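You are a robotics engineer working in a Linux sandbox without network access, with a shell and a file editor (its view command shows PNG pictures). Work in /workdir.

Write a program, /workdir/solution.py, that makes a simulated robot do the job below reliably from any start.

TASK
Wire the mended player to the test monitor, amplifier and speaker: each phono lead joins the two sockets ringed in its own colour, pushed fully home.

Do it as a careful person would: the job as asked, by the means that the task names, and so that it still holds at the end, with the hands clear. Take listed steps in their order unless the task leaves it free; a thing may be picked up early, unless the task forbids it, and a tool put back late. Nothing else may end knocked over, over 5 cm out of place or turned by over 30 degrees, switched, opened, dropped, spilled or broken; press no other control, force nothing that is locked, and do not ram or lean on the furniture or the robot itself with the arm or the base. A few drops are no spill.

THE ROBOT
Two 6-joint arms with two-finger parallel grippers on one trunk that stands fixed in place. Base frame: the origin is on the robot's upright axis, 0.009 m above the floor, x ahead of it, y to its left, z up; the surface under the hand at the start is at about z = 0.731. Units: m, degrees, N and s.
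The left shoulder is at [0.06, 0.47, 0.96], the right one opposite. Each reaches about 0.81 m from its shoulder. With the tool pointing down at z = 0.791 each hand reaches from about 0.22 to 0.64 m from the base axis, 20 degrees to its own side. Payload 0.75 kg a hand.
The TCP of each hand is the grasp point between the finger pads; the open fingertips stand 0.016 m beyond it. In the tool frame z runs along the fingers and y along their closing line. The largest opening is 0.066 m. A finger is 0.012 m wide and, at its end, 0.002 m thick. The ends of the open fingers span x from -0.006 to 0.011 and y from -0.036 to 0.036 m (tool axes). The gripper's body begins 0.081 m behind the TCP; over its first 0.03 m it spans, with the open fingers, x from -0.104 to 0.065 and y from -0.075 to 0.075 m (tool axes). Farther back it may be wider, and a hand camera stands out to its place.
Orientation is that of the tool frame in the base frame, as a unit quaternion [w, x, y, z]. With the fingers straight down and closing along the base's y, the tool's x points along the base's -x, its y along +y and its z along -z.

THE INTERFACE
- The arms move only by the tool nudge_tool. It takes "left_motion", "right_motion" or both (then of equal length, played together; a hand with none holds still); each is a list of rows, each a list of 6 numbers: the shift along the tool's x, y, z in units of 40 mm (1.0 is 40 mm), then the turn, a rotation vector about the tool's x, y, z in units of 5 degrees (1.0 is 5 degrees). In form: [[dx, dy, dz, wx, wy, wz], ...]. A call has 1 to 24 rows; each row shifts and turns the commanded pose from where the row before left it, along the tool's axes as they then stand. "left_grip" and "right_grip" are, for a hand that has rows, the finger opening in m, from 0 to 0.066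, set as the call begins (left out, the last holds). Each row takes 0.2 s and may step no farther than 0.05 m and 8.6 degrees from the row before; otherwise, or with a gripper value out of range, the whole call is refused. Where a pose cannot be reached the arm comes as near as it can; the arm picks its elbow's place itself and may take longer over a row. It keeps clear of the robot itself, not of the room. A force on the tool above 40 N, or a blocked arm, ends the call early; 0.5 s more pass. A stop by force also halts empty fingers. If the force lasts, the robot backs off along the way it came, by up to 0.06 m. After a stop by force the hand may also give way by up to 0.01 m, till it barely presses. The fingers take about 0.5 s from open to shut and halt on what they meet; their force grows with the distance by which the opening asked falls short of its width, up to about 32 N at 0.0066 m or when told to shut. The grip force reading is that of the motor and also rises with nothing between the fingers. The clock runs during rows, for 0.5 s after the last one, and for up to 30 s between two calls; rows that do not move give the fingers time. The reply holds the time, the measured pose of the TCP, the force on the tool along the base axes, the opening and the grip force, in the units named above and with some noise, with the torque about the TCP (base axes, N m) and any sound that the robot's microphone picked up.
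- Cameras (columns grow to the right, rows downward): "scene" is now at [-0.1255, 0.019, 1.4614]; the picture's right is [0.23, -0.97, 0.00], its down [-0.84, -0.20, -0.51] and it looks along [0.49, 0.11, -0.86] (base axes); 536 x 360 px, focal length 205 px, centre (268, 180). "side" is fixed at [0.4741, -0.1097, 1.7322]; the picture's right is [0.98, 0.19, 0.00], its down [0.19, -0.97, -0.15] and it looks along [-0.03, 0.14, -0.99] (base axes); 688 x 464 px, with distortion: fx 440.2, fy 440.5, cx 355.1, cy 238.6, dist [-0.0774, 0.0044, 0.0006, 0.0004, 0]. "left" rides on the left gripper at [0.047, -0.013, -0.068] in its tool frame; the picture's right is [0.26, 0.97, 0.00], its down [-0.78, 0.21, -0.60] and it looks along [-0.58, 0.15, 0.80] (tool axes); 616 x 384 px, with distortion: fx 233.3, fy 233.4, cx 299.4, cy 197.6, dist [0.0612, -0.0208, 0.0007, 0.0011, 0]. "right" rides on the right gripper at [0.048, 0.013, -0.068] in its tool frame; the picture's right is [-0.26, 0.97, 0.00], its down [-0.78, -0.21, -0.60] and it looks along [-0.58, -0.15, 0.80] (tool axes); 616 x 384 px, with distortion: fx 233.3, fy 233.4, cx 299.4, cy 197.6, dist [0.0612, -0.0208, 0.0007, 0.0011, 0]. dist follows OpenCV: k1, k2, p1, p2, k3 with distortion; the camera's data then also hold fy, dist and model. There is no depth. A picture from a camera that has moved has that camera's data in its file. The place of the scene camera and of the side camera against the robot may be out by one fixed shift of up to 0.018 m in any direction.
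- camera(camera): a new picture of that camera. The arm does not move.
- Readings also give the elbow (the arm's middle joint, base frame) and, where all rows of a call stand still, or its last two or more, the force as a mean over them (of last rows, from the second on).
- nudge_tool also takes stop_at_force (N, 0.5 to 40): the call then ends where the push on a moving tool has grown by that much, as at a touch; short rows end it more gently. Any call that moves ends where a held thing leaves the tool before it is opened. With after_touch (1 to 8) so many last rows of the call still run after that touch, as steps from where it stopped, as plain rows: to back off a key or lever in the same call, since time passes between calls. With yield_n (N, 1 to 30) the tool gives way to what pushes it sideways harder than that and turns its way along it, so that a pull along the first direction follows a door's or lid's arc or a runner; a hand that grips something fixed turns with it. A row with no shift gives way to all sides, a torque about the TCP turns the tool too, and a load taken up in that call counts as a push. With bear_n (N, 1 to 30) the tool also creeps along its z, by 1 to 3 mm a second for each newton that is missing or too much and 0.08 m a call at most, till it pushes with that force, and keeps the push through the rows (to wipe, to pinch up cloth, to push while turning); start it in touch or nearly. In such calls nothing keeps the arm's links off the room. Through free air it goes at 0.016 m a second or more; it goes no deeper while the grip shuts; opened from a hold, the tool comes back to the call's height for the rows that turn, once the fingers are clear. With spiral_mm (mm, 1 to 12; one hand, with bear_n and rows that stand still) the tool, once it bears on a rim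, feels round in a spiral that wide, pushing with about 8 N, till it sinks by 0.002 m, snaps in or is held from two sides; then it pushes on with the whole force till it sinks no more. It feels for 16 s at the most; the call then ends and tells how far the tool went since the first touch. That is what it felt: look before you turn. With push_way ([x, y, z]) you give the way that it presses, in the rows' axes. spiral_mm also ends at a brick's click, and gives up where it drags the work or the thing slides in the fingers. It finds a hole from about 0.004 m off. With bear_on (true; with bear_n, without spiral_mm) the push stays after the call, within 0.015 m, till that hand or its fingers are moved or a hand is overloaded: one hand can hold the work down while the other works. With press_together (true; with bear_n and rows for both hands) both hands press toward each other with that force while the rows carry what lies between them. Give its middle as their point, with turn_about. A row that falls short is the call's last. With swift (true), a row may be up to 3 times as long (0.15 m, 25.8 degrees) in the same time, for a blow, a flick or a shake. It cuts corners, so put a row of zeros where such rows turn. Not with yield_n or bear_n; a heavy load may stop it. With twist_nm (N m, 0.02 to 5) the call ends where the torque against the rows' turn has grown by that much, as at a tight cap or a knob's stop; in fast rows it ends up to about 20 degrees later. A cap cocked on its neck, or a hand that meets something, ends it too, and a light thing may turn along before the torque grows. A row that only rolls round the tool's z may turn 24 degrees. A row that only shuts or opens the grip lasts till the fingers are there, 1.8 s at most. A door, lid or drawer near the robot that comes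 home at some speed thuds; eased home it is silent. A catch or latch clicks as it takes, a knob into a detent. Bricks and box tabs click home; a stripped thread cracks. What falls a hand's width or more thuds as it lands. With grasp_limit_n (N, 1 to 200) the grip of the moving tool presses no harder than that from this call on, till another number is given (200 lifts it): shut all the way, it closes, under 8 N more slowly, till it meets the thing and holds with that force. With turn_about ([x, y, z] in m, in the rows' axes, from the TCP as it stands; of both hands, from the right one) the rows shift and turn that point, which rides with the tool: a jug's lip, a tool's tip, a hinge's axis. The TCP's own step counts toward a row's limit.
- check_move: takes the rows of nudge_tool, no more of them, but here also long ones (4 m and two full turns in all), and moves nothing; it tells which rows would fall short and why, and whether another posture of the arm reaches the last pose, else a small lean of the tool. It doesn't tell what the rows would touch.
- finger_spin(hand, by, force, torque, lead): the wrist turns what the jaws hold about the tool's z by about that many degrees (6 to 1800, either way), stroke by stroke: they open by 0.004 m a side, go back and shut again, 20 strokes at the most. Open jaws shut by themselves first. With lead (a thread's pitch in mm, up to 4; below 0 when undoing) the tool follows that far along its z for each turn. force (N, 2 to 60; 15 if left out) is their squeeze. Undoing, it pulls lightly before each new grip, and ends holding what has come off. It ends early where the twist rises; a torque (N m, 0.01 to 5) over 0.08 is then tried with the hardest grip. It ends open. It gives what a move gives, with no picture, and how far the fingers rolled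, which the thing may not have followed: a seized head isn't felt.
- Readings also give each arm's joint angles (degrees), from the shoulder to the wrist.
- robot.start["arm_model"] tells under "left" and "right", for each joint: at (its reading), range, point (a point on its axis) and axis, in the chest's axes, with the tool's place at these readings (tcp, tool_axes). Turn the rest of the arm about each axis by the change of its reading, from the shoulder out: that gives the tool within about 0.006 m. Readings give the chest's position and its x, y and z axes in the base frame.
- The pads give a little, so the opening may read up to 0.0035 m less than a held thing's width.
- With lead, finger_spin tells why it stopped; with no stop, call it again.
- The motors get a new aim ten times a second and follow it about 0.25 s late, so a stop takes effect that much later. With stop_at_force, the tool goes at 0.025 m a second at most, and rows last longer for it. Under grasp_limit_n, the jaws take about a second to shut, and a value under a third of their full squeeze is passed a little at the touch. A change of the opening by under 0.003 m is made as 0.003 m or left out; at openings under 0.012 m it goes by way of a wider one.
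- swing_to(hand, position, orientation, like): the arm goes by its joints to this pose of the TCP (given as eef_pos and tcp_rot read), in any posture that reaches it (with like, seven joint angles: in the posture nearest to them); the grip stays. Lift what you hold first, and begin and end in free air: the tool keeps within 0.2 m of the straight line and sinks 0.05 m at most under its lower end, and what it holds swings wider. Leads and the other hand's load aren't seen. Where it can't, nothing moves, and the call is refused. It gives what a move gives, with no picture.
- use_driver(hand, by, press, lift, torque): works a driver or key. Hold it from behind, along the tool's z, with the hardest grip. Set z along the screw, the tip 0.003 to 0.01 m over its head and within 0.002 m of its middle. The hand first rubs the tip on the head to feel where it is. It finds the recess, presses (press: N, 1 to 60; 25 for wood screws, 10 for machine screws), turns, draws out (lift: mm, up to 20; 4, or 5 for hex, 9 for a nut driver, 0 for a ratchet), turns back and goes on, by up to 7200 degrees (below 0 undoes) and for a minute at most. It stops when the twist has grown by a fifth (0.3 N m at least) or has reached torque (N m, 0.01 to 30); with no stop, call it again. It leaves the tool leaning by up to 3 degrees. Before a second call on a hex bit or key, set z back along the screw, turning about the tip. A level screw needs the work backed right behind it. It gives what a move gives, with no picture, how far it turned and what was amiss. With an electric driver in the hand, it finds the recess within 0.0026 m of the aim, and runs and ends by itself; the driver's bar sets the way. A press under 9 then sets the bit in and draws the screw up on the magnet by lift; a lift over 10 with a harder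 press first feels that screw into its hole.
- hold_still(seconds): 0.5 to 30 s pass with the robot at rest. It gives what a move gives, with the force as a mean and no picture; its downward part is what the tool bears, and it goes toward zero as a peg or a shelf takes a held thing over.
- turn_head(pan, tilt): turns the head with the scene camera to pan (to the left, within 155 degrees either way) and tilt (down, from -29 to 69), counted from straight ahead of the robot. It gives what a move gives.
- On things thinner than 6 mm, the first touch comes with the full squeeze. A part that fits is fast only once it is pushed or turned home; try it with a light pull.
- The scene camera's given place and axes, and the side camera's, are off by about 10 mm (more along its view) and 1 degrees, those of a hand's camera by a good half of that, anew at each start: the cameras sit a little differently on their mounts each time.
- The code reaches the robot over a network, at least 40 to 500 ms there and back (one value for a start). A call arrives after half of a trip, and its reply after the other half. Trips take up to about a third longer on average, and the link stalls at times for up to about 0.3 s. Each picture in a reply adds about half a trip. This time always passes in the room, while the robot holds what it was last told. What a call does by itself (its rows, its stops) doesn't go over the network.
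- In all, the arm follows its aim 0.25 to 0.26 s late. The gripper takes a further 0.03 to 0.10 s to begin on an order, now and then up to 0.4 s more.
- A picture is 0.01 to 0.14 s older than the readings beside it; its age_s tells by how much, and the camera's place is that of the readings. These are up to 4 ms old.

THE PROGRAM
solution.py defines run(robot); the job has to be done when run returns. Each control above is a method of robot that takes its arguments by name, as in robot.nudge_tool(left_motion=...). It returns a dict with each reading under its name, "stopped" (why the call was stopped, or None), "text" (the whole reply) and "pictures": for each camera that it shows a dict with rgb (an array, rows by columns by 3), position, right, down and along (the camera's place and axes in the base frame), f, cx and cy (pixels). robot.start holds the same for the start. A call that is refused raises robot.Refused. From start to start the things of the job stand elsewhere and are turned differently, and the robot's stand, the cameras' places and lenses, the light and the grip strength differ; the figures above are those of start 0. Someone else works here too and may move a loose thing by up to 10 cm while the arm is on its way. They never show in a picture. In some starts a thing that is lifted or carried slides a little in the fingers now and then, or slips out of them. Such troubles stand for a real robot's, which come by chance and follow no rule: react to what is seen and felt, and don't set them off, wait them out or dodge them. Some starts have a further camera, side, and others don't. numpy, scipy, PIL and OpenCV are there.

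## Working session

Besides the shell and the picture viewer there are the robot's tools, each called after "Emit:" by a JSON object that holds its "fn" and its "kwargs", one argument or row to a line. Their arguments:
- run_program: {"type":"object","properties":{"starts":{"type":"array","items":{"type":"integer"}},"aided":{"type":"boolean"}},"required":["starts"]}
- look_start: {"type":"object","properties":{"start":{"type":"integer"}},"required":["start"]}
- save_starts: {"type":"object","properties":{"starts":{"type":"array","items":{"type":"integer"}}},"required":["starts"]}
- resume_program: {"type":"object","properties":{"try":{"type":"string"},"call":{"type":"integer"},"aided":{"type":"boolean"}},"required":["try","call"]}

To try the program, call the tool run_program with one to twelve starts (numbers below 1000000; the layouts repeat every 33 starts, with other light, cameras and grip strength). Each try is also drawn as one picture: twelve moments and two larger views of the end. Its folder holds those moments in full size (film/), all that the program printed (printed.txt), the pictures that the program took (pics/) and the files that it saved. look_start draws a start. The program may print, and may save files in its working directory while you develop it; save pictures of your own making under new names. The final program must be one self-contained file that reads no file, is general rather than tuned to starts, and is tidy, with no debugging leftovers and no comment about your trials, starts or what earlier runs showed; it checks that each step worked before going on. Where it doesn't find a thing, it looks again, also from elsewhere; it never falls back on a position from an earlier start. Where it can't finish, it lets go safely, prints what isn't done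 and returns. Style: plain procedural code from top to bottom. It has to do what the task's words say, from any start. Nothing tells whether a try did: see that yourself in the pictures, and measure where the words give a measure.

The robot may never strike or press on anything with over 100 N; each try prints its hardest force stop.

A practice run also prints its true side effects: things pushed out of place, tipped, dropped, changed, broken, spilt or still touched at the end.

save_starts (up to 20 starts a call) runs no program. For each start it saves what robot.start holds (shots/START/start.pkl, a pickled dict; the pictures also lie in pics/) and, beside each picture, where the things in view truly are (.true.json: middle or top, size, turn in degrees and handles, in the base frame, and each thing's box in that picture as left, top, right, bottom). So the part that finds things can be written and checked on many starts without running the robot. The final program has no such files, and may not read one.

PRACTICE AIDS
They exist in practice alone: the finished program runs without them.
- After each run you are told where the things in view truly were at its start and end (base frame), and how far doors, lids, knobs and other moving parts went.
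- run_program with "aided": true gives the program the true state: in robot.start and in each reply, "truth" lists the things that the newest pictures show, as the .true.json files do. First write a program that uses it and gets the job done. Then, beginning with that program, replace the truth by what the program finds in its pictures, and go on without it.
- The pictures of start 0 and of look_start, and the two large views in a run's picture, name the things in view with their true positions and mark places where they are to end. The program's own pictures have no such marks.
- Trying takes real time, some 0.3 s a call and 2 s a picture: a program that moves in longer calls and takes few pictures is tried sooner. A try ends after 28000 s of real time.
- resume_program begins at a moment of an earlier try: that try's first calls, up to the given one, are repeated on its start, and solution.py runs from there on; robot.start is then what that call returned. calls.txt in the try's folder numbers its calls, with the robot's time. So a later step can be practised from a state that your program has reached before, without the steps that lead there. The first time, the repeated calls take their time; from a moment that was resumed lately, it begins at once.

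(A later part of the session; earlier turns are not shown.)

Emit:
{"fn": "run_program", "kwargs": {
  "starts": [13210,13211,13212,13213,13214,13215,13216,13217,13218,13219,13220,13221]
}}

```text
start 13210: the program ran to its end; ended at 1371 s after 813 calls; force stops 0; side effects: none; picture: runs/057_start13210/film.png
truly, at the start (base frame, m): yellow phono lead middle [0.367, 0.332, 0.741]; yellow phono plug middle [0.345, 0.194, 0.744], turned -1.0 degrees; yellow phono plug middle [0.389, 0.194, 0.744], turned -4.0 degrees; white phono lead middle [0.462, 0.247, 0.741]; white phono plug middle [0.423, 0.113, 0.744], turned 174.0 degrees; white phono plug middle [0.466, 0.108, 0.744], turned -11.0 degrees; red phono lead middle [0.47, -0.237, 0.741]; red phono plug middle [0.425, -0.105, 0.744], turned 8.0 degrees; red phono plug middle [0.468, -0.098, 0.744], turned -166.0 degrees; blue phono lead middle [0.349, -0.238, 0.741]; blue phono plug middle [0.329, -0.1, 0.744], turned 180.0 degrees; blue phono plug middle [0.373, -0.101, 0.744], turned 180.0 degrees; test amplifier middle [0.632, -0.188, 0.782], turned -91.0 degrees; test speaker middle [0.613, -0.383, 0.84], turned -92.0 degrees; test monitor middle [0.608, 0.306, 0.835], turned -86.0 degrees; mended player middle [0.635, 0.067, 0.773], turned -91.0 degrees
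truly, at the end (base frame, m): yellow phono lead middle [0.408, 0.164, 0.751]; yellow phono plug middle [0.509, 0.263, 0.774], turned -49.0 degrees; yellow phono plug middle [0.533, 0.143, 0.774], turned -81.0 degrees; white phono lead middle [0.45, -0.009, 0.762]; white phono plug middle [0.53, -0.116, 0.774], turned 89.0 degrees; white phono plug middle [0.532, 0.053, 0.774], turned 82.0 degrees; red phono lead middle [0.401, -0.096, 0.752]; red phono plug middle [0.531, -0.007, 0.774], turned -93.0 degrees; red phono plug middle [0.529, -0.176, 0.774], turned 92.0 degrees; blue phono lead middle [0.399, -0.328, 0.754]; blue phono plug middle [0.512, -0.368, 0.774], turned -89.0 degrees; blue phono plug middle [0.527, -0.256, 0.774], turned 112.0 degrees; test monitor middle [0.608, 0.306, 0.835], turned -86.0 degrees; test speaker middle [0.615, -0.383, 0.84], turned -92.0 degrees

start 13211: the program ran to its end; ended at 2347 s after 1080 calls; force stops 0; side effects: none; picture: runs/057_start13211/film.png
truly, at the start (base frame, m): yellow phono lead middle [0.495, 0.077, 0.736]; yellow phono plug middle [0.431, -0.046, 0.739], turned -20.0 degrees; yellow phono plug middle [0.473, -0.06, 0.739], turned -20.0 degrees; white phono lead middle [0.412, 0.253, 0.736]; white phono plug middle [0.4, 0.114, 0.739], turned -175.0 degrees; white phono plug middle [0.443, 0.117, 0.739], turned 0.0 degrees; red phono lead middle [0.396, -0.292, 0.736]; red phono plug middle [0.42, -0.156, 0.739], turned -22.0 degrees; red phono plug middle [0.462, -0.17, 0.739], turned 167.0 degrees; blue phono lead middle [0.436, -0.214, 0.74]; blue phono plug middle [0.337, -0.119, 0.739], turned -143.0 degrees; blue phono plug middle [0.373, -0.094, 0.739],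 turned -145.0 degrees; test monitor middle [0.572, 0.281, 0.83], turned -85.0 degrees; test amplifier middle [0.615, -0.202, 0.777], turned -85.0 degrees; test speaker middle [0.629, -0.392, 0.835], turned -85.0 degrees; mended player middle [0.595, 0.052, 0.768], turned -85.0 degrees
truly, at the end (base frame, m): yellow phono lead middle [0.447, 0.133, 0.775]; yellow phono plug middle [0.484, 0.125, 0.77], turned -84.0 degrees; yellow phono plug middle [0.474, 0.238, 0.769], turned -90.0 degrees; white phono lead middle [0.379, -0.056, 0.759]; white phono plug middle [0.489, 0.036, 0.769], turned 95.0 degrees; white phono plug middle [0.505, -0.142, 0.769], turned 92.0 degrees; red phono lead middle [0.374, -0.128, 0.749]; red phono plug middle [0.494, -0.024, 0.769], turned 101.0 degrees; red phono plug middle [0.511, -0.202, 0.769], turned 101.0 degrees; blue phono lead middle [0.45, -0.352, 0.754]; blue phono plug middle [0.525, -0.388, 0.77], turned -76.0 degrees; blue phono plug middle [0.518, -0.282, 0.769], turned 96.0 degrees; test monitor middle [0.572, 0.281, 0.83], turned -85.0 degrees; test speaker middle [0.63, -0.391, 0.835], turned -86.0 degrees; blue cloth middle [0.481, 0.664, 0.754], its own corners [[0.614, 0.626, 0.734], [0.563, 0.697, 0.734], [0.412, 0.721, 0.734], [0.357, 0.573, 0.755]], 28% lying open; test amplifier middle [0.616, -0.203, 0.777], turned -85.0 degrees

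start 13212: the program ran to its end; ended at 1287 s after 806 calls; force stops 0; side effects: none; picture: runs/057_start13212/film.png
truly, at the start (base frame, m): yellow phono lead middle [0.411, 0.028, 0.733]; yellow phono plug middle [0.316, -0.074, 0.737], turned -34.0 degrees; yellow phono plug middle [0.353, -0.099, 0.737], turned -37.0 degrees; white phono lead middle [0.406, 0.192, 0.734]; white phono plug middle [0.369, 0.072, 0.737], turned 151.0 degrees; white phono plug middle [0.407, 0.05, 0.737], turned -30.0 degrees; red phono lead middle [0.411, -0.229, 0.733]; red phono plug middle [0.408, -0.089, 0.737], turned -9.0 degrees; red phono plug middle [0.452, -0.097, 0.737], turned -16.0 degrees; blue phono lead middle [0.385, -0.358, 0.734]; blue phono plug middle [0.353, -0.224, 0.737], turned -175.0 degrees; blue phono plug middle [0.398, -0.217, 0.737], turned 0.0 degrees; mended player middle [0.578, 0.005, 0.765], turned -89.0 degrees; test monitor middle [0.551, 0.242, 0.827], turned -90.0 degrees; test amplifier middle [0.582, -0.25, 0.774], turned -89.0 degrees
truly, at the end (base frame, m): yellow phono lead middle [0.418, 0.12, 0.747]; yellow phono plug middle [0.473, 0.078, 0.766], turned 88.0 degrees; yellow phono plug middle [0.45, 0.207, 0.767], turned 89.0 degrees; white phono lead middle [0.432, -0.028, 0.758]; white phono plug middle [0.474, -0.011, 0.767], turned -100.0 degrees; white phono plug middle [0.478, -0.181, 0.767], turned 96.0 degrees; red phono lead middle [0.374, -0.174, 0.745]; red phono plug middle [0.479, -0.241, 0.766], turned -110.0 degrees; red phono plug middle [0.476, -0.072, 0.766], turned 100.0 degrees; blue phono lead middle [0.383, -0.427, 0.746]; blue phono plug middle [0.468, -0.434, 0.766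], turned 94.0 degrees; blue phono plug middle [0.48, -0.322, 0.766], turned 129.0 degrees; test speaker middle [0.571, -0.451, 0.832], turned -94.0 degrees; test monitor middle [0.551, 0.242, 0.827], turned -90.0 degrees; blue cloth middle [0.503, 0.623, 0.752], its own corners [[0.634, 0.577, 0.731], [0.587, 0.651, 0.731], [0.438, 0.685, 0.731], [0.373, 0.54, 0.753]], 28% lying open; test amplifier middle [0.584, -0.249, 0.774], turned -89.0 degrees

start 13213: the program ran to its end; ended at 1649 s after 963 calls; force stops 0; side effects: none; picture: runs/057_start13213/film.png
truly, at the start (base frame, m): yellow phono lead middle [0.332, 0.154, 0.734]; yellow phono plug middle [0.322, 0.015, 0.738], turned 4.0 degrees; yellow phono plug middle [0.366, 0.019, 0.738], turned 1.0 degrees; white phono lead middle [0.438, 0.24, 0.734]; white phono plug middle [0.44, 0.101, 0.738], turned -169.0 degrees; white phono plug middle [0.483, 0.108, 0.738], turned 6.0 degrees; red phono lead middle [0.504, -0.282, 0.735]; red phono plug middle [0.43, -0.166, 0.738], turned 27.0 degrees; red phono plug middle [0.471, -0.146, 0.738], turned 23.0 degrees; blue phono lead middle [0.431, -0.293, 0.735]; blue phono plug middle [0.326, -0.199, 0.738], turned -141.0 degrees; blue phono plug middle [0.362, -0.174, 0.738], turned -143.0 degrees; test monitor middle [0.583, 0.291, 0.828], turned -86.0 degrees; mended player middle [0.604, 0.062, 0.766], turned -86.0 degrees; test amplifier middle [0.623, -0.192, 0.775], turned -86.0 degrees
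truly, at the end (base frame, m): yellow phono lead middle [0.383, 0.137, 0.749]; yellow phono plug middle [0.485, 0.248, 0.768], turned 89.0 degrees; yellow phono plug middle [0.496, 0.13, 0.767], turned 43.0 degrees; white phono lead middle [0.41, -0.004, 0.756]; white phono plug middle [0.502, 0.04, 0.768], turned -83.0 degrees; white phono plug middle [0.512, -0.121, 0.768], turned 95.0 degrees; red phono lead middle [0.491, -0.183, 0.76]; red phono plug middle [0.507, -0.02, 0.768], turned 96.0 degrees; red phono plug middle [0.512, -0.181, 0.768], turned 94.0 degrees; blue phono lead middle [0.489, -0.333, 0.764]; blue phono plug middle [0.513, -0.26, 0.768], turned -90.0 degrees; blue phono plug middle [0.531, -0.374, 0.768], turned -87.0 degrees; test monitor middle [0.583, 0.291, 0.828], turned -86.0 degrees; test speaker middle [0.635, -0.379, 0.833], turned -87.0 degrees; blue cloth middle [0.495, 0.675, 0.753], its own corners [[0.628, 0.636, 0.732], [0.577, 0.708, 0.732], [0.426, 0.733, 0.732], [0.37, 0.585, 0.754]], 28% lying open; test amplifier middle [0.618, -0.189, 0.775], turned -89.0 degrees

start 13214: the program ran to its end; ended at 1828 s after 950 calls; force stops 0; side effects: none; picture: runs/057_start13214/film.png
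truly, at the start (base frame, m): yellow phono lead middle [0.381, 0.159, 0.741]; yellow phono plug middle [0.284, 0.059, 0.744], turned -36.0 degrees; yellow phono plug middle [0.32, 0.034, 0.744], turned -39.0 degrees; white phono lead middle [0.463, 0.116, 0.741]; white phono plug middle [0.41, -0.013, 0.744], turned 167.0 degrees; white phono plug middle [0.452, -0.023, 0.744], turned 167.0 degrees; red phono lead middle [0.409, -0.268, 0.741]; red phono plug middle [0.363, -0.141, 0.744], turned -168.0 degrees; red phono plug middle [0.406, -0.132, 0.744], turned -158.0 degrees; blue phono lead middle [0.345, -0.369, 0.741]; blue phono plug middle [0.332, -0.23, 0.744], turned 177.0 degrees; blue phono plug middle [0.376, -0.233, 0.744], turned 177.0 degrees; test amplifier middle [0.566, -0.224, 0.782], turned -95.0 degrees; test monitor middle [0.585, 0.263, 0.835], turned -95.0 degrees; mended player middle [0.589, 0.03, 0.773], turned -95.0 degrees; test speaker middle [0.534, -0.413, 0.84], turned -94.0 degrees
truly, at the end (base frame, m): yellow phono lead middle [0.411, 0.207, 0.764]; yellow phono plug middle [0.489, 0.217, 0.774], turned 91.0 degrees; yellow phono plug middle [0.493, 0.114, 0.774], turned 78.0 degrees; white phono lead middle [0.408, -0.032, 0.754]; white phono plug middle [0.468, -0.145, 0.774], turned -95.0 degrees; white phono plug middle [0.485, 0.024, 0.774], turned -95.0 degrees; red phono lead middle [0.363, -0.164, 0.754]; red phono plug middle [0.48, -0.035, 0.775], turned 82.0 degrees; red phono plug middle [0.462, -0.205, 0.774], turned 90.0 degrees; blue phono lead middle [0.32, -0.311, 0.754]; blue phono plug middle [0.455, -0.284, 0.774], turned 92.0 degrees; blue phono plug middle [0.432, -0.395, 0.774], turned 89.0 degrees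; test speaker middle [0.534, -0.413, 0.84], turned -94.0 degrees; test monitor middle [0.59, 0.254, 0.835], turned -89.0 degrees; test amplifier middle [0.566, -0.224, 0.782], turned -95.0 degrees

start 13215: the program ran to its end; ended at 1049 s after 693 calls; force stops 0; side effects: none; picture: runs/057_start13215/film.png
truly, at the start (base frame, m): yellow phono lead middle [0.327, 0.141, 0.745]; yellow phono plug middle [0.369, 0.012, 0.748], turned 19.0 degrees; yellow phono plug middle [0.41, 0.028, 0.748], turned -116.0 degrees; white phono lead middle [0.247, 0.207, 0.745]; white phono plug middle [0.301, 0.079, 0.748], turned -147.0 degrees; white phono plug middle [0.339, 0.102, 0.748], turned 26.0 degrees; red phono lead middle [0.413, -0.206, 0.746]; red phono plug middle [0.397, -0.067, 0.748], turned 11.0 degrees; red phono plug middle [0.443, -0.079, 0.749], turned 21.0 degrees; blue phono lead middle [0.337, -0.201, 0.746]; blue phono plug middle [0.253, -0.09, 0.748], turned -151.0 degrees; blue phono plug middle [0.291, -0.069, 0.748], turned -152.0 degrees; test monitor middle [0.528, 0.338, 0.839], turned -87.0 degrees; mended player middle [0.544, 0.109, 0.777], turned -87.0 degrees; test amplifier middle [0.558, -0.146, 0.786], turned -87.0 degrees; test speaker middle [0.566, -0.336, 0.844], turned -87.0 degrees
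truly, at the end (base frame, m): yellow phono lead middle [0.311, 0.219, 0.756]; yellow phono plug middle [0.429, 0.297, 0.778], turned 95.0 degrees; yellow phono plug middle [0.437, 0.178, 0.778], turned 76.0 degrees; white phono lead middle [0.315, -0.001, 0.763]; white phono plug middle [0.45, -0.082, 0.778], turned 97.0 degrees; white phono plug middle [0.442, 0.088, 0.778], turned -84.0 degrees; red phono lead middle [0.329, -0.079, 0.766]; red phono plug middle [0.445, 0.028, 0.778], turned -85.0 degrees; red phono plug middle [0.454, -0.142, 0.778], turned -84.0 degrees; blue phono lead middle [0.358, -0.308, 0.759]; blue phono plug middle [0.464, -0.33, 0.778], turned 92.0 degrees; blue phono plug middle [0.458, -0.222, 0.778], turned 99.0 degrees; test monitor middle [0.528, 0.338, 0.839], turned -87.0 degrees; test speaker middle [0.568, -0.335, 0.844], turned -87.0 degrees; test amplifier middle [0.559, -0.146, 0.786], turned -87.0 degrees; blue cloth middle [0.447, 0.724, 0.763], its own corners [[0.579, 0.682, 0.743], [0.53, 0.755, 0.743], [0.38, 0.783, 0.743], [0.321, 0.636, 0.764]], 28% lying open

start 13216: the program ran to its end; ended at 1379 s after 838 calls; force stops 0; side effects: none; picture: runs/057_start13216/film.png
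truly, at the start (base frame, m): yellow phono lead middle [0.309, 0.202, 0.741]; yellow phono plug middle [0.287, 0.065, 0.745], turned -1.0 degrees; yellow phono plug middle [0.331, 0.065, 0.745], turned -4.0 degrees; white phono lead middle [0.484, 0.27, 0.741]; white phono plug middle [0.446, 0.136, 0.745], turned 174.0 degrees; white phono plug middle [0.49, 0.131, 0.745], turned 174.0 degrees; red phono lead middle [0.47, -0.173, 0.741]; red phono plug middle [0.412, -0.047, 0.745], turned 14.0 degrees; red phono plug middle [0.454, -0.035, 0.745], turned -161.0 degrees; blue phono lead middle [0.364, -0.164, 0.741]; blue phono plug middle [0.281, -0.052, 0.745], turned -152.0 degrees; blue phono plug middle [0.32, -0.032, 0.745], turned -152.0 degrees; test monitor middle [0.591, 0.336, 0.835], turned -86.0 degrees; test amplifier middle [0.63, -0.147, 0.782], turned -86.0 degrees; mended player middle [0.611, 0.107, 0.773], turned -86.0 degrees; test speaker middle [0.642, -0.337, 0.84], turned -86.0 degrees
truly, at the end (base frame, m): yellow phono lead middle [0.373, 0.233, 0.754]; yellow phono plug middle [0.493, 0.294, 0.774], turned 90.0 degrees; yellow phono plug middle [0.503, 0.177, 0.775], turned 100.0 degrees; white phono lead middle [0.418, 0.044, 0.76]; white phono plug middle [0.521, -0.085, 0.775], turned 96.0 degrees; white phono plug middle [0.509, 0.088, 0.775], turned 94.0 degrees; red phono lead middle [0.456, -0.114, 0.765]; red phono plug middle [0.513, 0.026, 0.774], turned 99.0 degrees; red phono plug middle [0.525, -0.145, 0.775], turned 92.0 degrees; blue phono lead middle [0.458, -0.269, 0.764]; blue phono plug middle [0.539, -0.333, 0.775], turned -85.0 degrees; blue phono plug middle [0.531, -0.225, 0.775], turned 76.0 degrees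; test monitor middle [0.591, 0.336, 0.835], turned -86.0 degrees; test speaker middle [0.644, -0.336, 0.84], turned -86.0 degrees

start 13217: the program ran to its end; ended at 1507 s after 938 calls; force stops 0; side effects: none; picture: runs/057_start13217/film.png
truly, at the start (base frame, m): yellow phono lead middle [0.33, 0.285, 0.752]; yellow phono plug middle [0.369, 0.151, 0.755], turned 89.0 degrees; yellow phono plug middle [0.409, 0.17, 0.755], turned 11.0 degrees; white phono lead middle [0.39, 0.134, 0.751]; white phono plug middle [0.437, 0.003, 0.755], turned -149.0 degrees; white phono plug middle [0.475, 0.024, 0.755], turned 23.0 degrees; red phono lead middle [0.514, -0.342, 0.751]; red phono plug middle [0.495, -0.22, 0.755], turned 22.0 degrees; red phono plug middle [0.535, -0.203, 0.755], turned -154.0 degrees; blue phono lead middle [0.287, -0.191, 0.751]; blue phono plug middle [0.331, -0.059, 0.755], turned 153.0 degrees; blue phono plug middle [0.37, -0.079, 0.755], turned 153.0 degrees; test amplifier middle [0.66, -0.188, 0.792], turned -86.0 degrees; mended player middle [0.643, 0.066, 0.783], turned -86.0 degrees; test monitor middle [0.625, 0.295, 0.845], turned -86.0 degrees; test speaker middle [0.67, -0.378, 0.85], turned -86.0 degrees
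truly, at the end (base frame, m): yellow phono lead middle [0.431, 0.234, 0.766]; yellow phono plug middle [0.527, 0.253, 0.785], turned 91.0 degrees; yellow phono plug middle [0.535, 0.135, 0.786], turned 163.0 degrees; white phono lead middle [0.427, -0.043, 0.765]; white phono plug middle [0.541, 0.045, 0.784], turned -83.0 degrees; white phono plug middle [0.551, -0.126, 0.784], turned 88.0 degrees; red phono lead middle [0.424, -0.085, 0.765]; red phono plug middle [0.545, -0.015, 0.785], turned -87.0 degrees; red phono plug middle [0.555, -0.186, 0.785], turned -88.0 degrees; blue phono lead middle [0.431, -0.33, 0.764]; blue phono plug middle [0.561, -0.266, 0.784], turned 110.0 degrees; blue phono plug middle [0.568, -0.374, 0.784], turned 98.0 degrees; test monitor middle [0.625, 0.295, 0.845], turned -86.0 degrees; test speaker middle [0.672, -0.378, 0.85], turned -86.0 degrees; blue cloth middle [0.539, 0.68, 0.77], its own corners [[0.672, 0.64, 0.749], [0.622, 0.712, 0.749], [0.472, 0.739, 0.749], [0.414, 0.591, 0.771]], 28% lying open

start 13218: the program ran to its end; ended at 1216 s after 701 calls; force stops 0; side effects: none; picture: runs/057_start13218/film.png
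truly, at the start (base frame, m): yellow phono lead middle [0.348, 0.177, 0.737]; yellow phono plug middle [0.282, 0.054, 0.739], turned -20.0 degrees; yellow phono plug middle [0.321, 0.04, 0.739], turned -2.0 degrees; white phono lead middle [0.379, 0.1, 0.736]; white phono plug middle [0.406, -0.037, 0.739], turned -159.0 degrees; white phono plug middle [0.447, -0.021, 0.739], turned -159.0 degrees; red phono lead middle [0.44, -0.274, 0.736]; red phono plug middle [0.413, -0.138, 0.739], turned 0.0 degrees; red phono plug middle [0.457, -0.136, 0.739], turned -174.0 degrees; blue phono lead middle [0.23, -0.243, 0.736]; blue phono plug middle [0.253, -0.105, 0.739], turned 162.0 degrees; blue phono plug middle [0.295, -0.119, 0.739], turned 162.0 degrees; test monitor middle [0.562, 0.323, 0.829], turned -84.0 degrees; mended player middle [0.591, 0.095, 0.767], turned -84.0 degrees; test amplifier middle [0.618, -0.159, 0.776], turned -84.0 degrees; test speaker middle [0.637, -0.348, 0.834], turned -84.0 degrees
truly, at the end (base frame, m): yellow phono lead middle [0.373, 0.256, 0.754]; yellow phono plug middle [0.466, 0.277, 0.769], turned 97.0 degrees; yellow phono plug middle [0.478, 0.164, 0.769], turned 87.0 degrees; white phono lead middle [0.369, -0.025, 0.748]; white phono plug middle [0.507, -0.101, 0.769], turned 140.0 degrees; white phono plug middle [0.489, 0.074, 0.769], turned 92.0 degrees; red phono lead middle [0.376, -0.085, 0.749]; red phono plug middle [0.496, 0.015, 0.769], turned -87.0 degrees; red phono plug middle [0.514, -0.16, 0.769], turned -90.0 degrees; blue phono lead middle [0.405, -0.321, 0.748]; blue phono plug middle [0.533, -0.349, 0.769], turned 97.0 degrees; blue phono plug middle [0.522, -0.24, 0.769], turned -88.0 degrees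; test monitor middle [0.562, 0.323, 0.829], turned -84.0 degrees; test speaker middle [0.637, -0.348, 0.834], turned -84.0 degrees; blue cloth middle [0.461, 0.703, 0.754], its own corners [[0.595, 0.669, 0.734], [0.543, 0.739, 0.734], [0.391, 0.759, 0.734], [0.34, 0.61, 0.755]], 28% lying open

start 13219: the program ran to its end; ended at 1483 s after 773 calls; force stops 0; side effects: none; picture: runs/057_start13219/film.png
truly, at the start (base frame, m): yellow phono lead middle [0.31, 0.235, 0.749]; yellow phono plug middle [0.335, 0.098, 0.752], turned 19.0 degrees; yellow phono plug middle [0.376, 0.113, 0.752], turned 16.0 degrees; white phono lead middle [0.469, 0.235, 0.749]; white phono plug middle [0.448, 0.097, 0.752], turned -178.0 degrees; white phono plug middle [0.492, 0.098, 0.752], turned -3.0 degrees; red phono lead middle [0.493, -0.22, 0.749]; red phono plug middle [0.447, -0.089, 0.752], turned 8.0 degrees; red phono plug middle [0.491, -0.081, 0.752], turned -167.0 degrees; blue phono lead middle [0.396, -0.151, 0.749]; blue phono plug middle [0.374, -0.024, 0.752], turned -162.0 degrees; blue phono plug middle [0.416, -0.01, 0.752], turned -162.0 degrees; mended player middle [0.615, 0.114, 0.781], turned -85.0 degrees; test monitor middle [0.592, 0.343, 0.843], turned -85.0 degrees; test amplifier middle [0.636, -0.14, 0.79], turned -85.0 degrees; test speaker middle [0.634, -0.347, 0.848], turned -92.0 degrees
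truly, at the end (base frame, m): yellow phono lead middle [0.385, 0.262, 0.762]; yellow phono plug middle [0.494, 0.299, 0.782], turned 92.0 degrees; yellow phono plug middle [0.506, 0.18, 0.782], turned 75.0 degrees; white phono lead middle [0.4, -0.002, 0.764]; white phono plug middle [0.513, 0.09, 0.782], turned -21.0 degrees; white phono plug middle [0.526, -0.079, 0.782], turned 94.0 degrees; red phono lead middle [0.41, -0.071, 0.761]; red phono plug middle [0.531, -0.139, 0.782], turned 100.0 degrees; red phono plug middle [0.518, 0.03, 0.782], turned -88.0 degrees; blue phono lead middle [0.415, -0.291, 0.759]; blue phono plug middle [0.531, -0.333, 0.782], turned -136.0 degrees; blue phono plug middle [0.537, -0.219, 0.782], turned 104.0 degrees; test monitor middle [0.592, 0.343, 0.843], turned -85.0 degrees; test speaker middle [0.634, -0.347, 0.848], turned -92.0 degrees; blue cloth middle [0.499, 0.725, 0.767], its own corners [[0.632, 0.688, 0.747], [0.581, 0.759, 0.747], [0.43, 0.783, 0.747], [0.375, 0.634, 0.768]], 28% lying open

start 13220: the program ran to its end; ended at 1471 s after 832 calls; force stops 0; side effects: none; picture: runs/057_start13220/film.png
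truly, at the start (base frame, m): yellow phono lead middle [0.375, 0.118, 0.751]; yellow phono plug middle [0.436, 0.025, 0.754], turned 3.0 degrees; yellow phono plug middle [0.48, 0.028, 0.754], turned 3.0 degrees; white phono lead middle [0.403, 0.265, 0.751]; white phono plug middle [0.38, 0.128, 0.754], turned -180.0 degrees; white phono plug middle [0.424, 0.128, 0.754], turned -4.0 degrees; red phono lead middle [0.44, -0.182, 0.751]; red phono plug middle [0.406, -0.046, 0.754], turned 11.0 degrees; red phono plug middle [0.449, -0.045, 0.754], turned -3.0 degrees; blue phono lead middle [0.388, -0.244, 0.751]; blue phono plug middle [0.306, -0.131, 0.754], turned -152.0 degrees; blue phono plug middle [0.345, -0.112, 0.754], turned 12.0 degrees; mended player middle [0.593, 0.117, 0.782], turned -85.0 degrees; test monitor middle [0.562, 0.361, 0.844], turned -81.0 degrees; test amplifier middle [0.614, -0.137, 0.791], turned -85.0 degrees; test speaker middle [0.628, -0.327, 0.849], turned -85.0 degrees
truly, at the end (base frame, m): yellow phono lead middle [0.39, 0.198, 0.764]; yellow phono plug middle [0.484, 0.183, 0.784], turned 78.0 degrees; yellow phono plug middle [0.467, 0.311, 0.784], turned -81.0 degrees; white phono lead middle [0.381, 0.003, 0.768]; white phono plug middle [0.492, 0.093, 0.784], turned 89.0 degrees; white phono plug middle [0.505, -0.076, 0.785], turned 98.0 degrees; red phono lead middle [0.375, -0.064, 0.765]; red phono plug middle [0.497, 0.033, 0.784], turned -88.0 degrees; red phono plug middle [0.51, -0.135, 0.784], turned -90.0 degrees; blue phono lead middle [0.423, -0.322, 0.769]; blue phono plug middle [0.526, -0.324, 0.785], turned 93.0 degrees; blue phono plug middle [0.517, -0.216, 0.784], turned -92.0 degrees;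 test monitor middle [0.562, 0.361, 0.844], turned -81.0 degrees; test speaker middle [0.63, -0.327, 0.849], turned -85.0 degrees; blue cloth middle [0.479, 0.729, 0.769], its own corners [[0.612, 0.691, 0.749], [0.561, 0.763, 0.749], [0.41, 0.787, 0.749], [0.355, 0.638, 0.77]], 28% lying open

start 13221: the program ran to its end; ended at 2054 s after 1247 calls; force stops 0; side effects: none; picture: runs/057_start13221/film.png
truly, at the start (base frame, m): yellow phono lead middle [0.213, 0.086, 0.749]; yellow phono plug middle [0.254, -0.047, 0.753], turned 25.0 degrees; yellow phono plug middle [0.293, -0.028, 0.753], turned 22.0 degrees; white phono lead middle [0.386, 0.167, 0.749]; white phono plug middle [0.364, 0.039, 0.753], turned 164.0 degrees; white phono plug middle [0.406, 0.026, 0.753], turned -19.0 degrees; red phono lead middle [0.414, -0.234, 0.749]; red phono plug middle [0.337, -0.118, 0.753], turned 24.0 degrees; red phono plug middle [0.377, -0.1, 0.753], turned -152.0 degrees; blue phono lead middle [0.223, -0.31, 0.749]; blue phono plug middle [0.254, -0.174, 0.753], turned 159.0 degrees; blue phono plug middle [0.294, -0.19, 0.753], turned 159.0 degrees; test monitor middle [0.532, 0.267, 0.843], turned -92.0 degrees; mended player middle [0.541, 0.034, 0.781], turned -94.0 degrees; test amplifier middle [0.525, -0.221, 0.791], turned -94.0 degrees; test speaker middle [0.487, -0.43, 0.848], turned -107.0 degrees
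truly, at the end (base frame, m): yellow phono lead middle [0.313, 0.191, 0.763]; yellow phono plug middle [0.43, 0.235, 0.783], turned -95.0 degrees; yellow phono plug middle [0.443, 0.121, 0.782], turned 79.0 degrees; white phono lead middle [0.415, -0.036, 0.786]; white phono plug middle [0.423, -0.128, 0.783], turned 79.0 degrees; white phono plug middle [0.437, 0.031, 0.783], turned -94.0 degrees; red phono lead middle [0.359, -0.176, 0.774]; red phono plug middle [0.433, -0.03, 0.782], turned 89.0 degrees; red phono plug middle [0.41, -0.187, 0.783], turned 79.0 degrees; blue phono lead middle [0.264, -0.299, 0.761]; blue phono plug middle [0.392, -0.264, 0.782], turned -111.0 degrees; blue phono plug middle [0.392, -0.39, 0.782], turned 84.0 degrees; test speaker middle [0.488, -0.43, 0.848], turned -107.0 degrees; test monitor middle [0.532, 0.267, 0.843], turned -92.0 degrees; test amplifier middle [0.51, -0.22, 0.79], turned -103.0 degrees; blue cloth middle [0.516, 0.656, 0.768], its own corners [[0.642, 0.599, 0.747], [0.602, 0.677, 0.747], [0.456, 0.723, 0.747], [0.38, 0.584, 0.769]], 28% lying open
```

```bash
cd /workdir && cmp solution.py solution_056.py && echo same && wc -l solution.py && ls -d runs/057* && wc -c runs/057*/printed.txt runs/056*/printed.txt && python3 -m py_compile solution.py && echo compiled; grep -nE "open\(|pickle|np\.load|imread|imwrite|truth|savez|np\.save" solution.py; grep -n "print(" solution.py; sed -n 1,60p solution.py
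```

```text
same
1875 solution.py
runs/057_start13210
runs/057_start13211
runs/057_start13212
runs/057_start13213
runs/057_start13214
runs/057_start13215
runs/057_start13216
runs/057_start13217
runs/057_start13218
runs/057_start13219
runs/057_start13220
runs/057_start13221
0 runs/057_start13210/printed.txt
0 runs/057_start13211/printed.txt
0 runs/057_start13212/printed.txt
0 runs/057_start13213/printed.txt
0 runs/057_start13214/printed.txt
0 runs/057_start13215/printed.txt
0 runs/057_start13216/printed.txt
0 runs/057_start13217/printed.txt
0 runs/057_start13218/printed.txt
0 runs/057_start13219/printed.txt
0 runs/057_start13220/printed.txt
0 runs/057_start13221/printed.txt
0 runs/056_start13200/printed.txt
0 runs/056_start13201/printed.txt
0 runs/056_start13202/printed.txt
0 runs/056_start13203/printed.txt
0 runs/056_start13204/printed.txt
0 runs/056_start13205/printed.txt
0 runs/056_start13206/printed.txt
0 runs/056_start13207/printed.txt
0 runs/056_start13208/printed.txt
0 runs/056_start13209/printed.txt
0 runs/056_start9940/printed.txt
0 runs/056_start9946/printed.txt
0 total
compiled
1866:                print("The sockets of the four devices could not be found.")
1869:            print("A step was broken off:", error)
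1874:        print(f"Not done: no plug is home in the {DEVICE_NAMES[SOCKET_DEVICE[socket]]}'s "
"""Plug four phono leads into the sockets ringed in their own colours.

The hand cameras find the rings, which also serve to calibrate the arms. Then one plug after another is
found on the mat, taken by its barrel, measured in the fingers, lined up and pushed in till it snaps home.
"""
import collections
import itertools

import cv2
import numpy as np
from scipy.optimize import least_squares
from scipy.spatial.transform import Rotation

HANDS = ("left", "right")
SIDE = {"left": 1, "right": -1}
UP = np.array([0.0, 0.0, 1.0])

# The arms. Joint angles are in radians and counted the same way on both sides.
SHOULDER = {hand: np.array([0.06, 0.47 * SIDE[hand], 0.96]) for hand in HANDS}
UPPER_ARM, FOREARM, WRIST_TO_TCP = 0.30585, 0.300, 0.19974
CRANK = np.arctan2(0.05955, 0.300)
JOINT_MIN = np.radians([-170, -35, 22, -168, -100, -168])
JOINT_MAX = np.radians([170, 67, 160, 168, 120, 168])
STICTION = np.radians([0.30, 0.68, 0.50, 0.10, 0.12, 0.10])
STIFFNESS = np.array([70, 265, 260, 60, 130, 10])

# What is known about each arm: command, last reading and calibration.
ARM = {hand: {} for hand in HANDS}


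# ---------------------------------------------------------------- geometry

def about(axis, angle):
    """Rotation matrix (or a stack of them) about the x, y or z axis."""
    i, j = {"x": (1, 2), "y": (2, 0), "z": (0, 1)}[axis]
    matrix = np.zeros(np.shape(angle) + (3, 3)) + np.eye(3)
    matrix[..., i, i] = matrix[..., j, j] = np.cos(angle)
    matrix[..., j, i] = np.sin(angle)
    matrix[..., i, j] = -np.sin(angle)
    return matrix


def from_rotvec(vector):
    return Rotation.from_rotvec(vector).as_matrix()


def to_rotvec(matrix):
    return Rotation.from_matrix(matrix).as_rotvec()


def length(vector):
    return np.linalg.norm(vector, axis=-1)


def unit(vector):
    return vector / length(vector)[..., None]


def wrap(angle):
    return (angle + np.pi) % (2 * np.pi) - np.pi
```

```bash
cd /workdir && cat tmp/home.py; d=$(ls -d runs/057* | tail -1); ls -la $d; ls $d/film; grep -n "#" solution.py | head -100
```

```text
import numpy as np,sys
D={
9900:[((.606,.33,-86),[(.508,.287)]),((.62,.09,-90),[(.517,.164),(.517,.074),(.518,.014)]),((.622,-.165,-90),[(.517,-.097),(.518,-.156),(.518,-.237)]),((.609,-.385,-103),[(.51,-.351)])],
9903:[((.544,.352,-85),[(.446,.308)]),((.567,.123,-85),[(.458,.189),(.465,.099),(.47,.039)]),((.587,-.132,-85),[(.477,-.071),(.482,-.131),(.489,-.21)]),((.575,-.339,-93),[(.472,-.322)])],
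9906:[((.637,.156,-91),[(.535,.122)]),((.64,-.088,-95),[(.522,-.021),(.524,-.112),(.525,-.172)]),((.62,-.343,-94),[(.52,-.265),(.516,-.325),(.51,-.405)]),((.603,-.532,-95),[(.5,-.513)])],
9909:[((.488,.368,-79),[(.395,.314)]),((.537,.125,-84),[(.424,.189),(.44,.039)]),((.562,-.129,-84),[(.449,-.07),(.456,-.13),(.465,-.21)]),((.571,-.321,-83),[(.467,-.323)])],
9912:[((.551,.242,-90),[(.45,.207)]),((.578,.005,-89),[(.474,.079),(.475,-.011),(.476,-.071)]),((.584,-.249,-89),[(.478,-.181),(.479,-.241),(.48,-.322)]),((.571,-.451,-94),[(.468,-.434)])],
9915:[((.528,.338,-87),[(.429,.298)]),((.544,.109,-87),[(.437,.179),(.442,.088),(.445,.029)]),((.56,-.146,-87),[(.451,-.081),(.454,-.141),(.459,-.221)]),((.567,-.335,-87),[(.463,-.33)])],
9918:[((.562,.323,-84),[(.466,.277)]),((.591,.095,-84),[(.48,.159),(.49,.069),(.496,.009)]),((.618,-.159,-84),[(.508,-.099),(.514,-.159),(.522,-.239)]),((.639,-.348,-84),[(.534,-.349)])],
9921:[((.532,.267,-92),[(.429,.236)]),((.541,.034,-94),[(.443,.12),(.436,.029),(.432,-.031)]),((.513,-.214,-100),[(.423,-.125),(.412,-.186),(.397,-.265)]),((.491,-.431,-107),[(.396,-.391)])],
9924:[((.566,.265,-85),[(.468,.221)]),((.591,.027,-89),[(.487,.1),(.489,.01),(.49,-.049)]),((.598,-.227,-89),[(.491,-.159),(.492,-.219),(.494,-.299)]),((.599,-.418,-89),[(.495,-.41)])],
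9927:[((.57,.352,-83),[(.474,.305)]),((.601,.124,-83),[(.49,.188),(.5,.098),(.507,.038)]),((.631,-.129,-83),[(.519,-.073),(.526,-.133),(.536,-.212)]),((.652,-.318,-84),[(.548,-.318)])],
9930:[((.59,.316,-84),[(.493,.27)]),((.609,.077,-88),[(.503,.148),(.507,.058),(.509,-.003)]),None,((.627,-.367,-88),[(.523,-.361)])],
9925:[((.563,.339,-85),[(.465,.295)]),((.608,.103,-86),[(.501,.172),(.506,.082),(.51,.022)]),((.624,-.151,-86),[(.516,-.089),(.52,-.148),(.525,-.229)]),((.635,-.341,-87),[(.531,-.337)])],
}
def show(D):
  for s,ds in D.items():
    out=[]
    for name,d in zip('mon pla amp spk'.split(),ds):
        if d is None: out.append(name+' ?');continue
        (x,y,t),ps=d;n=np.array([np.sin(np.radians(t)),-np.cos(np.radians(t))])
        out.append(name+' '+' '.join('%.1f'%(1000*(np.array(p)-[x,y])@n) for p in ps))
    print(s,' | '.join(out))
if __name__=='__main__': show(D)
total 1432
drwxr-xr-x   4 agent agent    4096 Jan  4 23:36 .
drwxr-xr-x 279 agent agent   12288 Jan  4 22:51 ..
-rw-r--r--   1 agent agent   28530 Jan  1  1970 calls.txt
drwxr-xr-x   2 agent agent    4096 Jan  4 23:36 film
-rw-r--r--   1 agent agent 1295928 Jan  1  1970 film.png
drwxr-xr-x   2 agent agent   20480 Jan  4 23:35 pics
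-rw-r--r--   1 agent agent       0 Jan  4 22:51 printed.txt
-rw-r--r--   1 agent agent   95402 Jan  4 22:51 solution.py
00_0s.png
01_64s.png
02_111s.png
03_194s.png
04_307s.png
05_485s.png
06_677s.png
07_937s.png
08_1165s.png
09_1436s.png
10_1678s.png
11_2054s.png
18:# The arms. Joint angles are in radians and counted the same way on both sides.
27:# What is known about each arm: command, last reading and calibration.
31:# ---------------------------------------------------------------- geometry
77:# -------------------------------------------------------------- kinematics
154:# ------------------------------------------------------------------ motion
211:# ---------------------------------------------------------------- pictures
213:# The bench from left to right: each device's place along the row, its width and its height.
218:# The monitor and the speaker are tall enough to topple; they and their sockets come first and last.
221:# The sockets: colour, device and distance to the left of the middle of its front.
301:# ------------------------------------------- the cameras against the fingers
318:    # Over many pictures, what lies behind the fingers is brighter or greener than they are.
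347:# ------------------------------------------------------------- the sockets
475:        # The readings are about right with the tool pointing down, so their shift makes up for the wrist's offset.
510:# --------------------------------------------------------------- the plugs
512:# A plug is given by the centre of its coloured barrel and the axis along which its pin points.
515:# How far the middle of the barrel stands from the ring when the plug is home.
517:# Finger openings for looking round, for seeing or letting go of a plug, and for going down beside one.
519:# The least and the most that the opening reads on a barrel, and the most with nothing at all in the fingers.
522:# The grid over the mat, counted from the front of the player.
811:# ------------------------------------------------------ the bench from above
847:# ------------------------------------------------------- moving among things
849:# Corners of the gripper's body in the tool frame: bracket, finger rail, camera and motor.
858:# The side wall's place along the row of devices.
991:    # In free air a large lag can only mean that the command has been lost track of.
1037:# ---------------------------------------------------------------- planning
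1039:# Leans of the fingers (degrees) with which a plug can be pushed in, as a rule and at full stretch, and their costs.
1041:# What it costs to lay a plug down elsewhere first.
1043:# The heights through which a trapped lead is drawn out; at the last it hangs free.
1045:# The picks and pushes that have failed, and the leads that were moved, snagged, drawn out or found propped up.
1234:        # A plug that is propped up is laid flat first, but only once, since its own cord may prop it up again.
1253:# ---------------------------------------------------- picking up and laying down
1312:    # One that hangs in the air would be squeezed out below the fingertips, so it is taken deeper.
1423:        # Near the top, slack may only mean that the other plug has slipped under the device.
1430:# -------------------------------------------------------------- plugging in
1432:# Where the pin's tip is held, from its socket: back, toward the arm's own side and up.
1477:    # The plug is measured against the plain front, since the ring behind it would pass for part of it.
1612:        # Backing off with a plug that is in after all would drag the device along.
1618:    # A device that was pushed back lies as far beyond its old place as the hand went.
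1628:# ------------------------------------------------------------------ the job
1630:# Where a hand looks for the sockets, round by round: its x, its y to its own side, heading and lean.
1634:# Where it looks for plugs: how far from the robot to the devices (0 to 1), its y, heading and lean.
1691:    # Till the devices have been seen, the arms keep above them, as if the mat lay level with the tallest.
1746:        # Where a pick has failed, the plug may not lie flat as one picture makes it seem.
```

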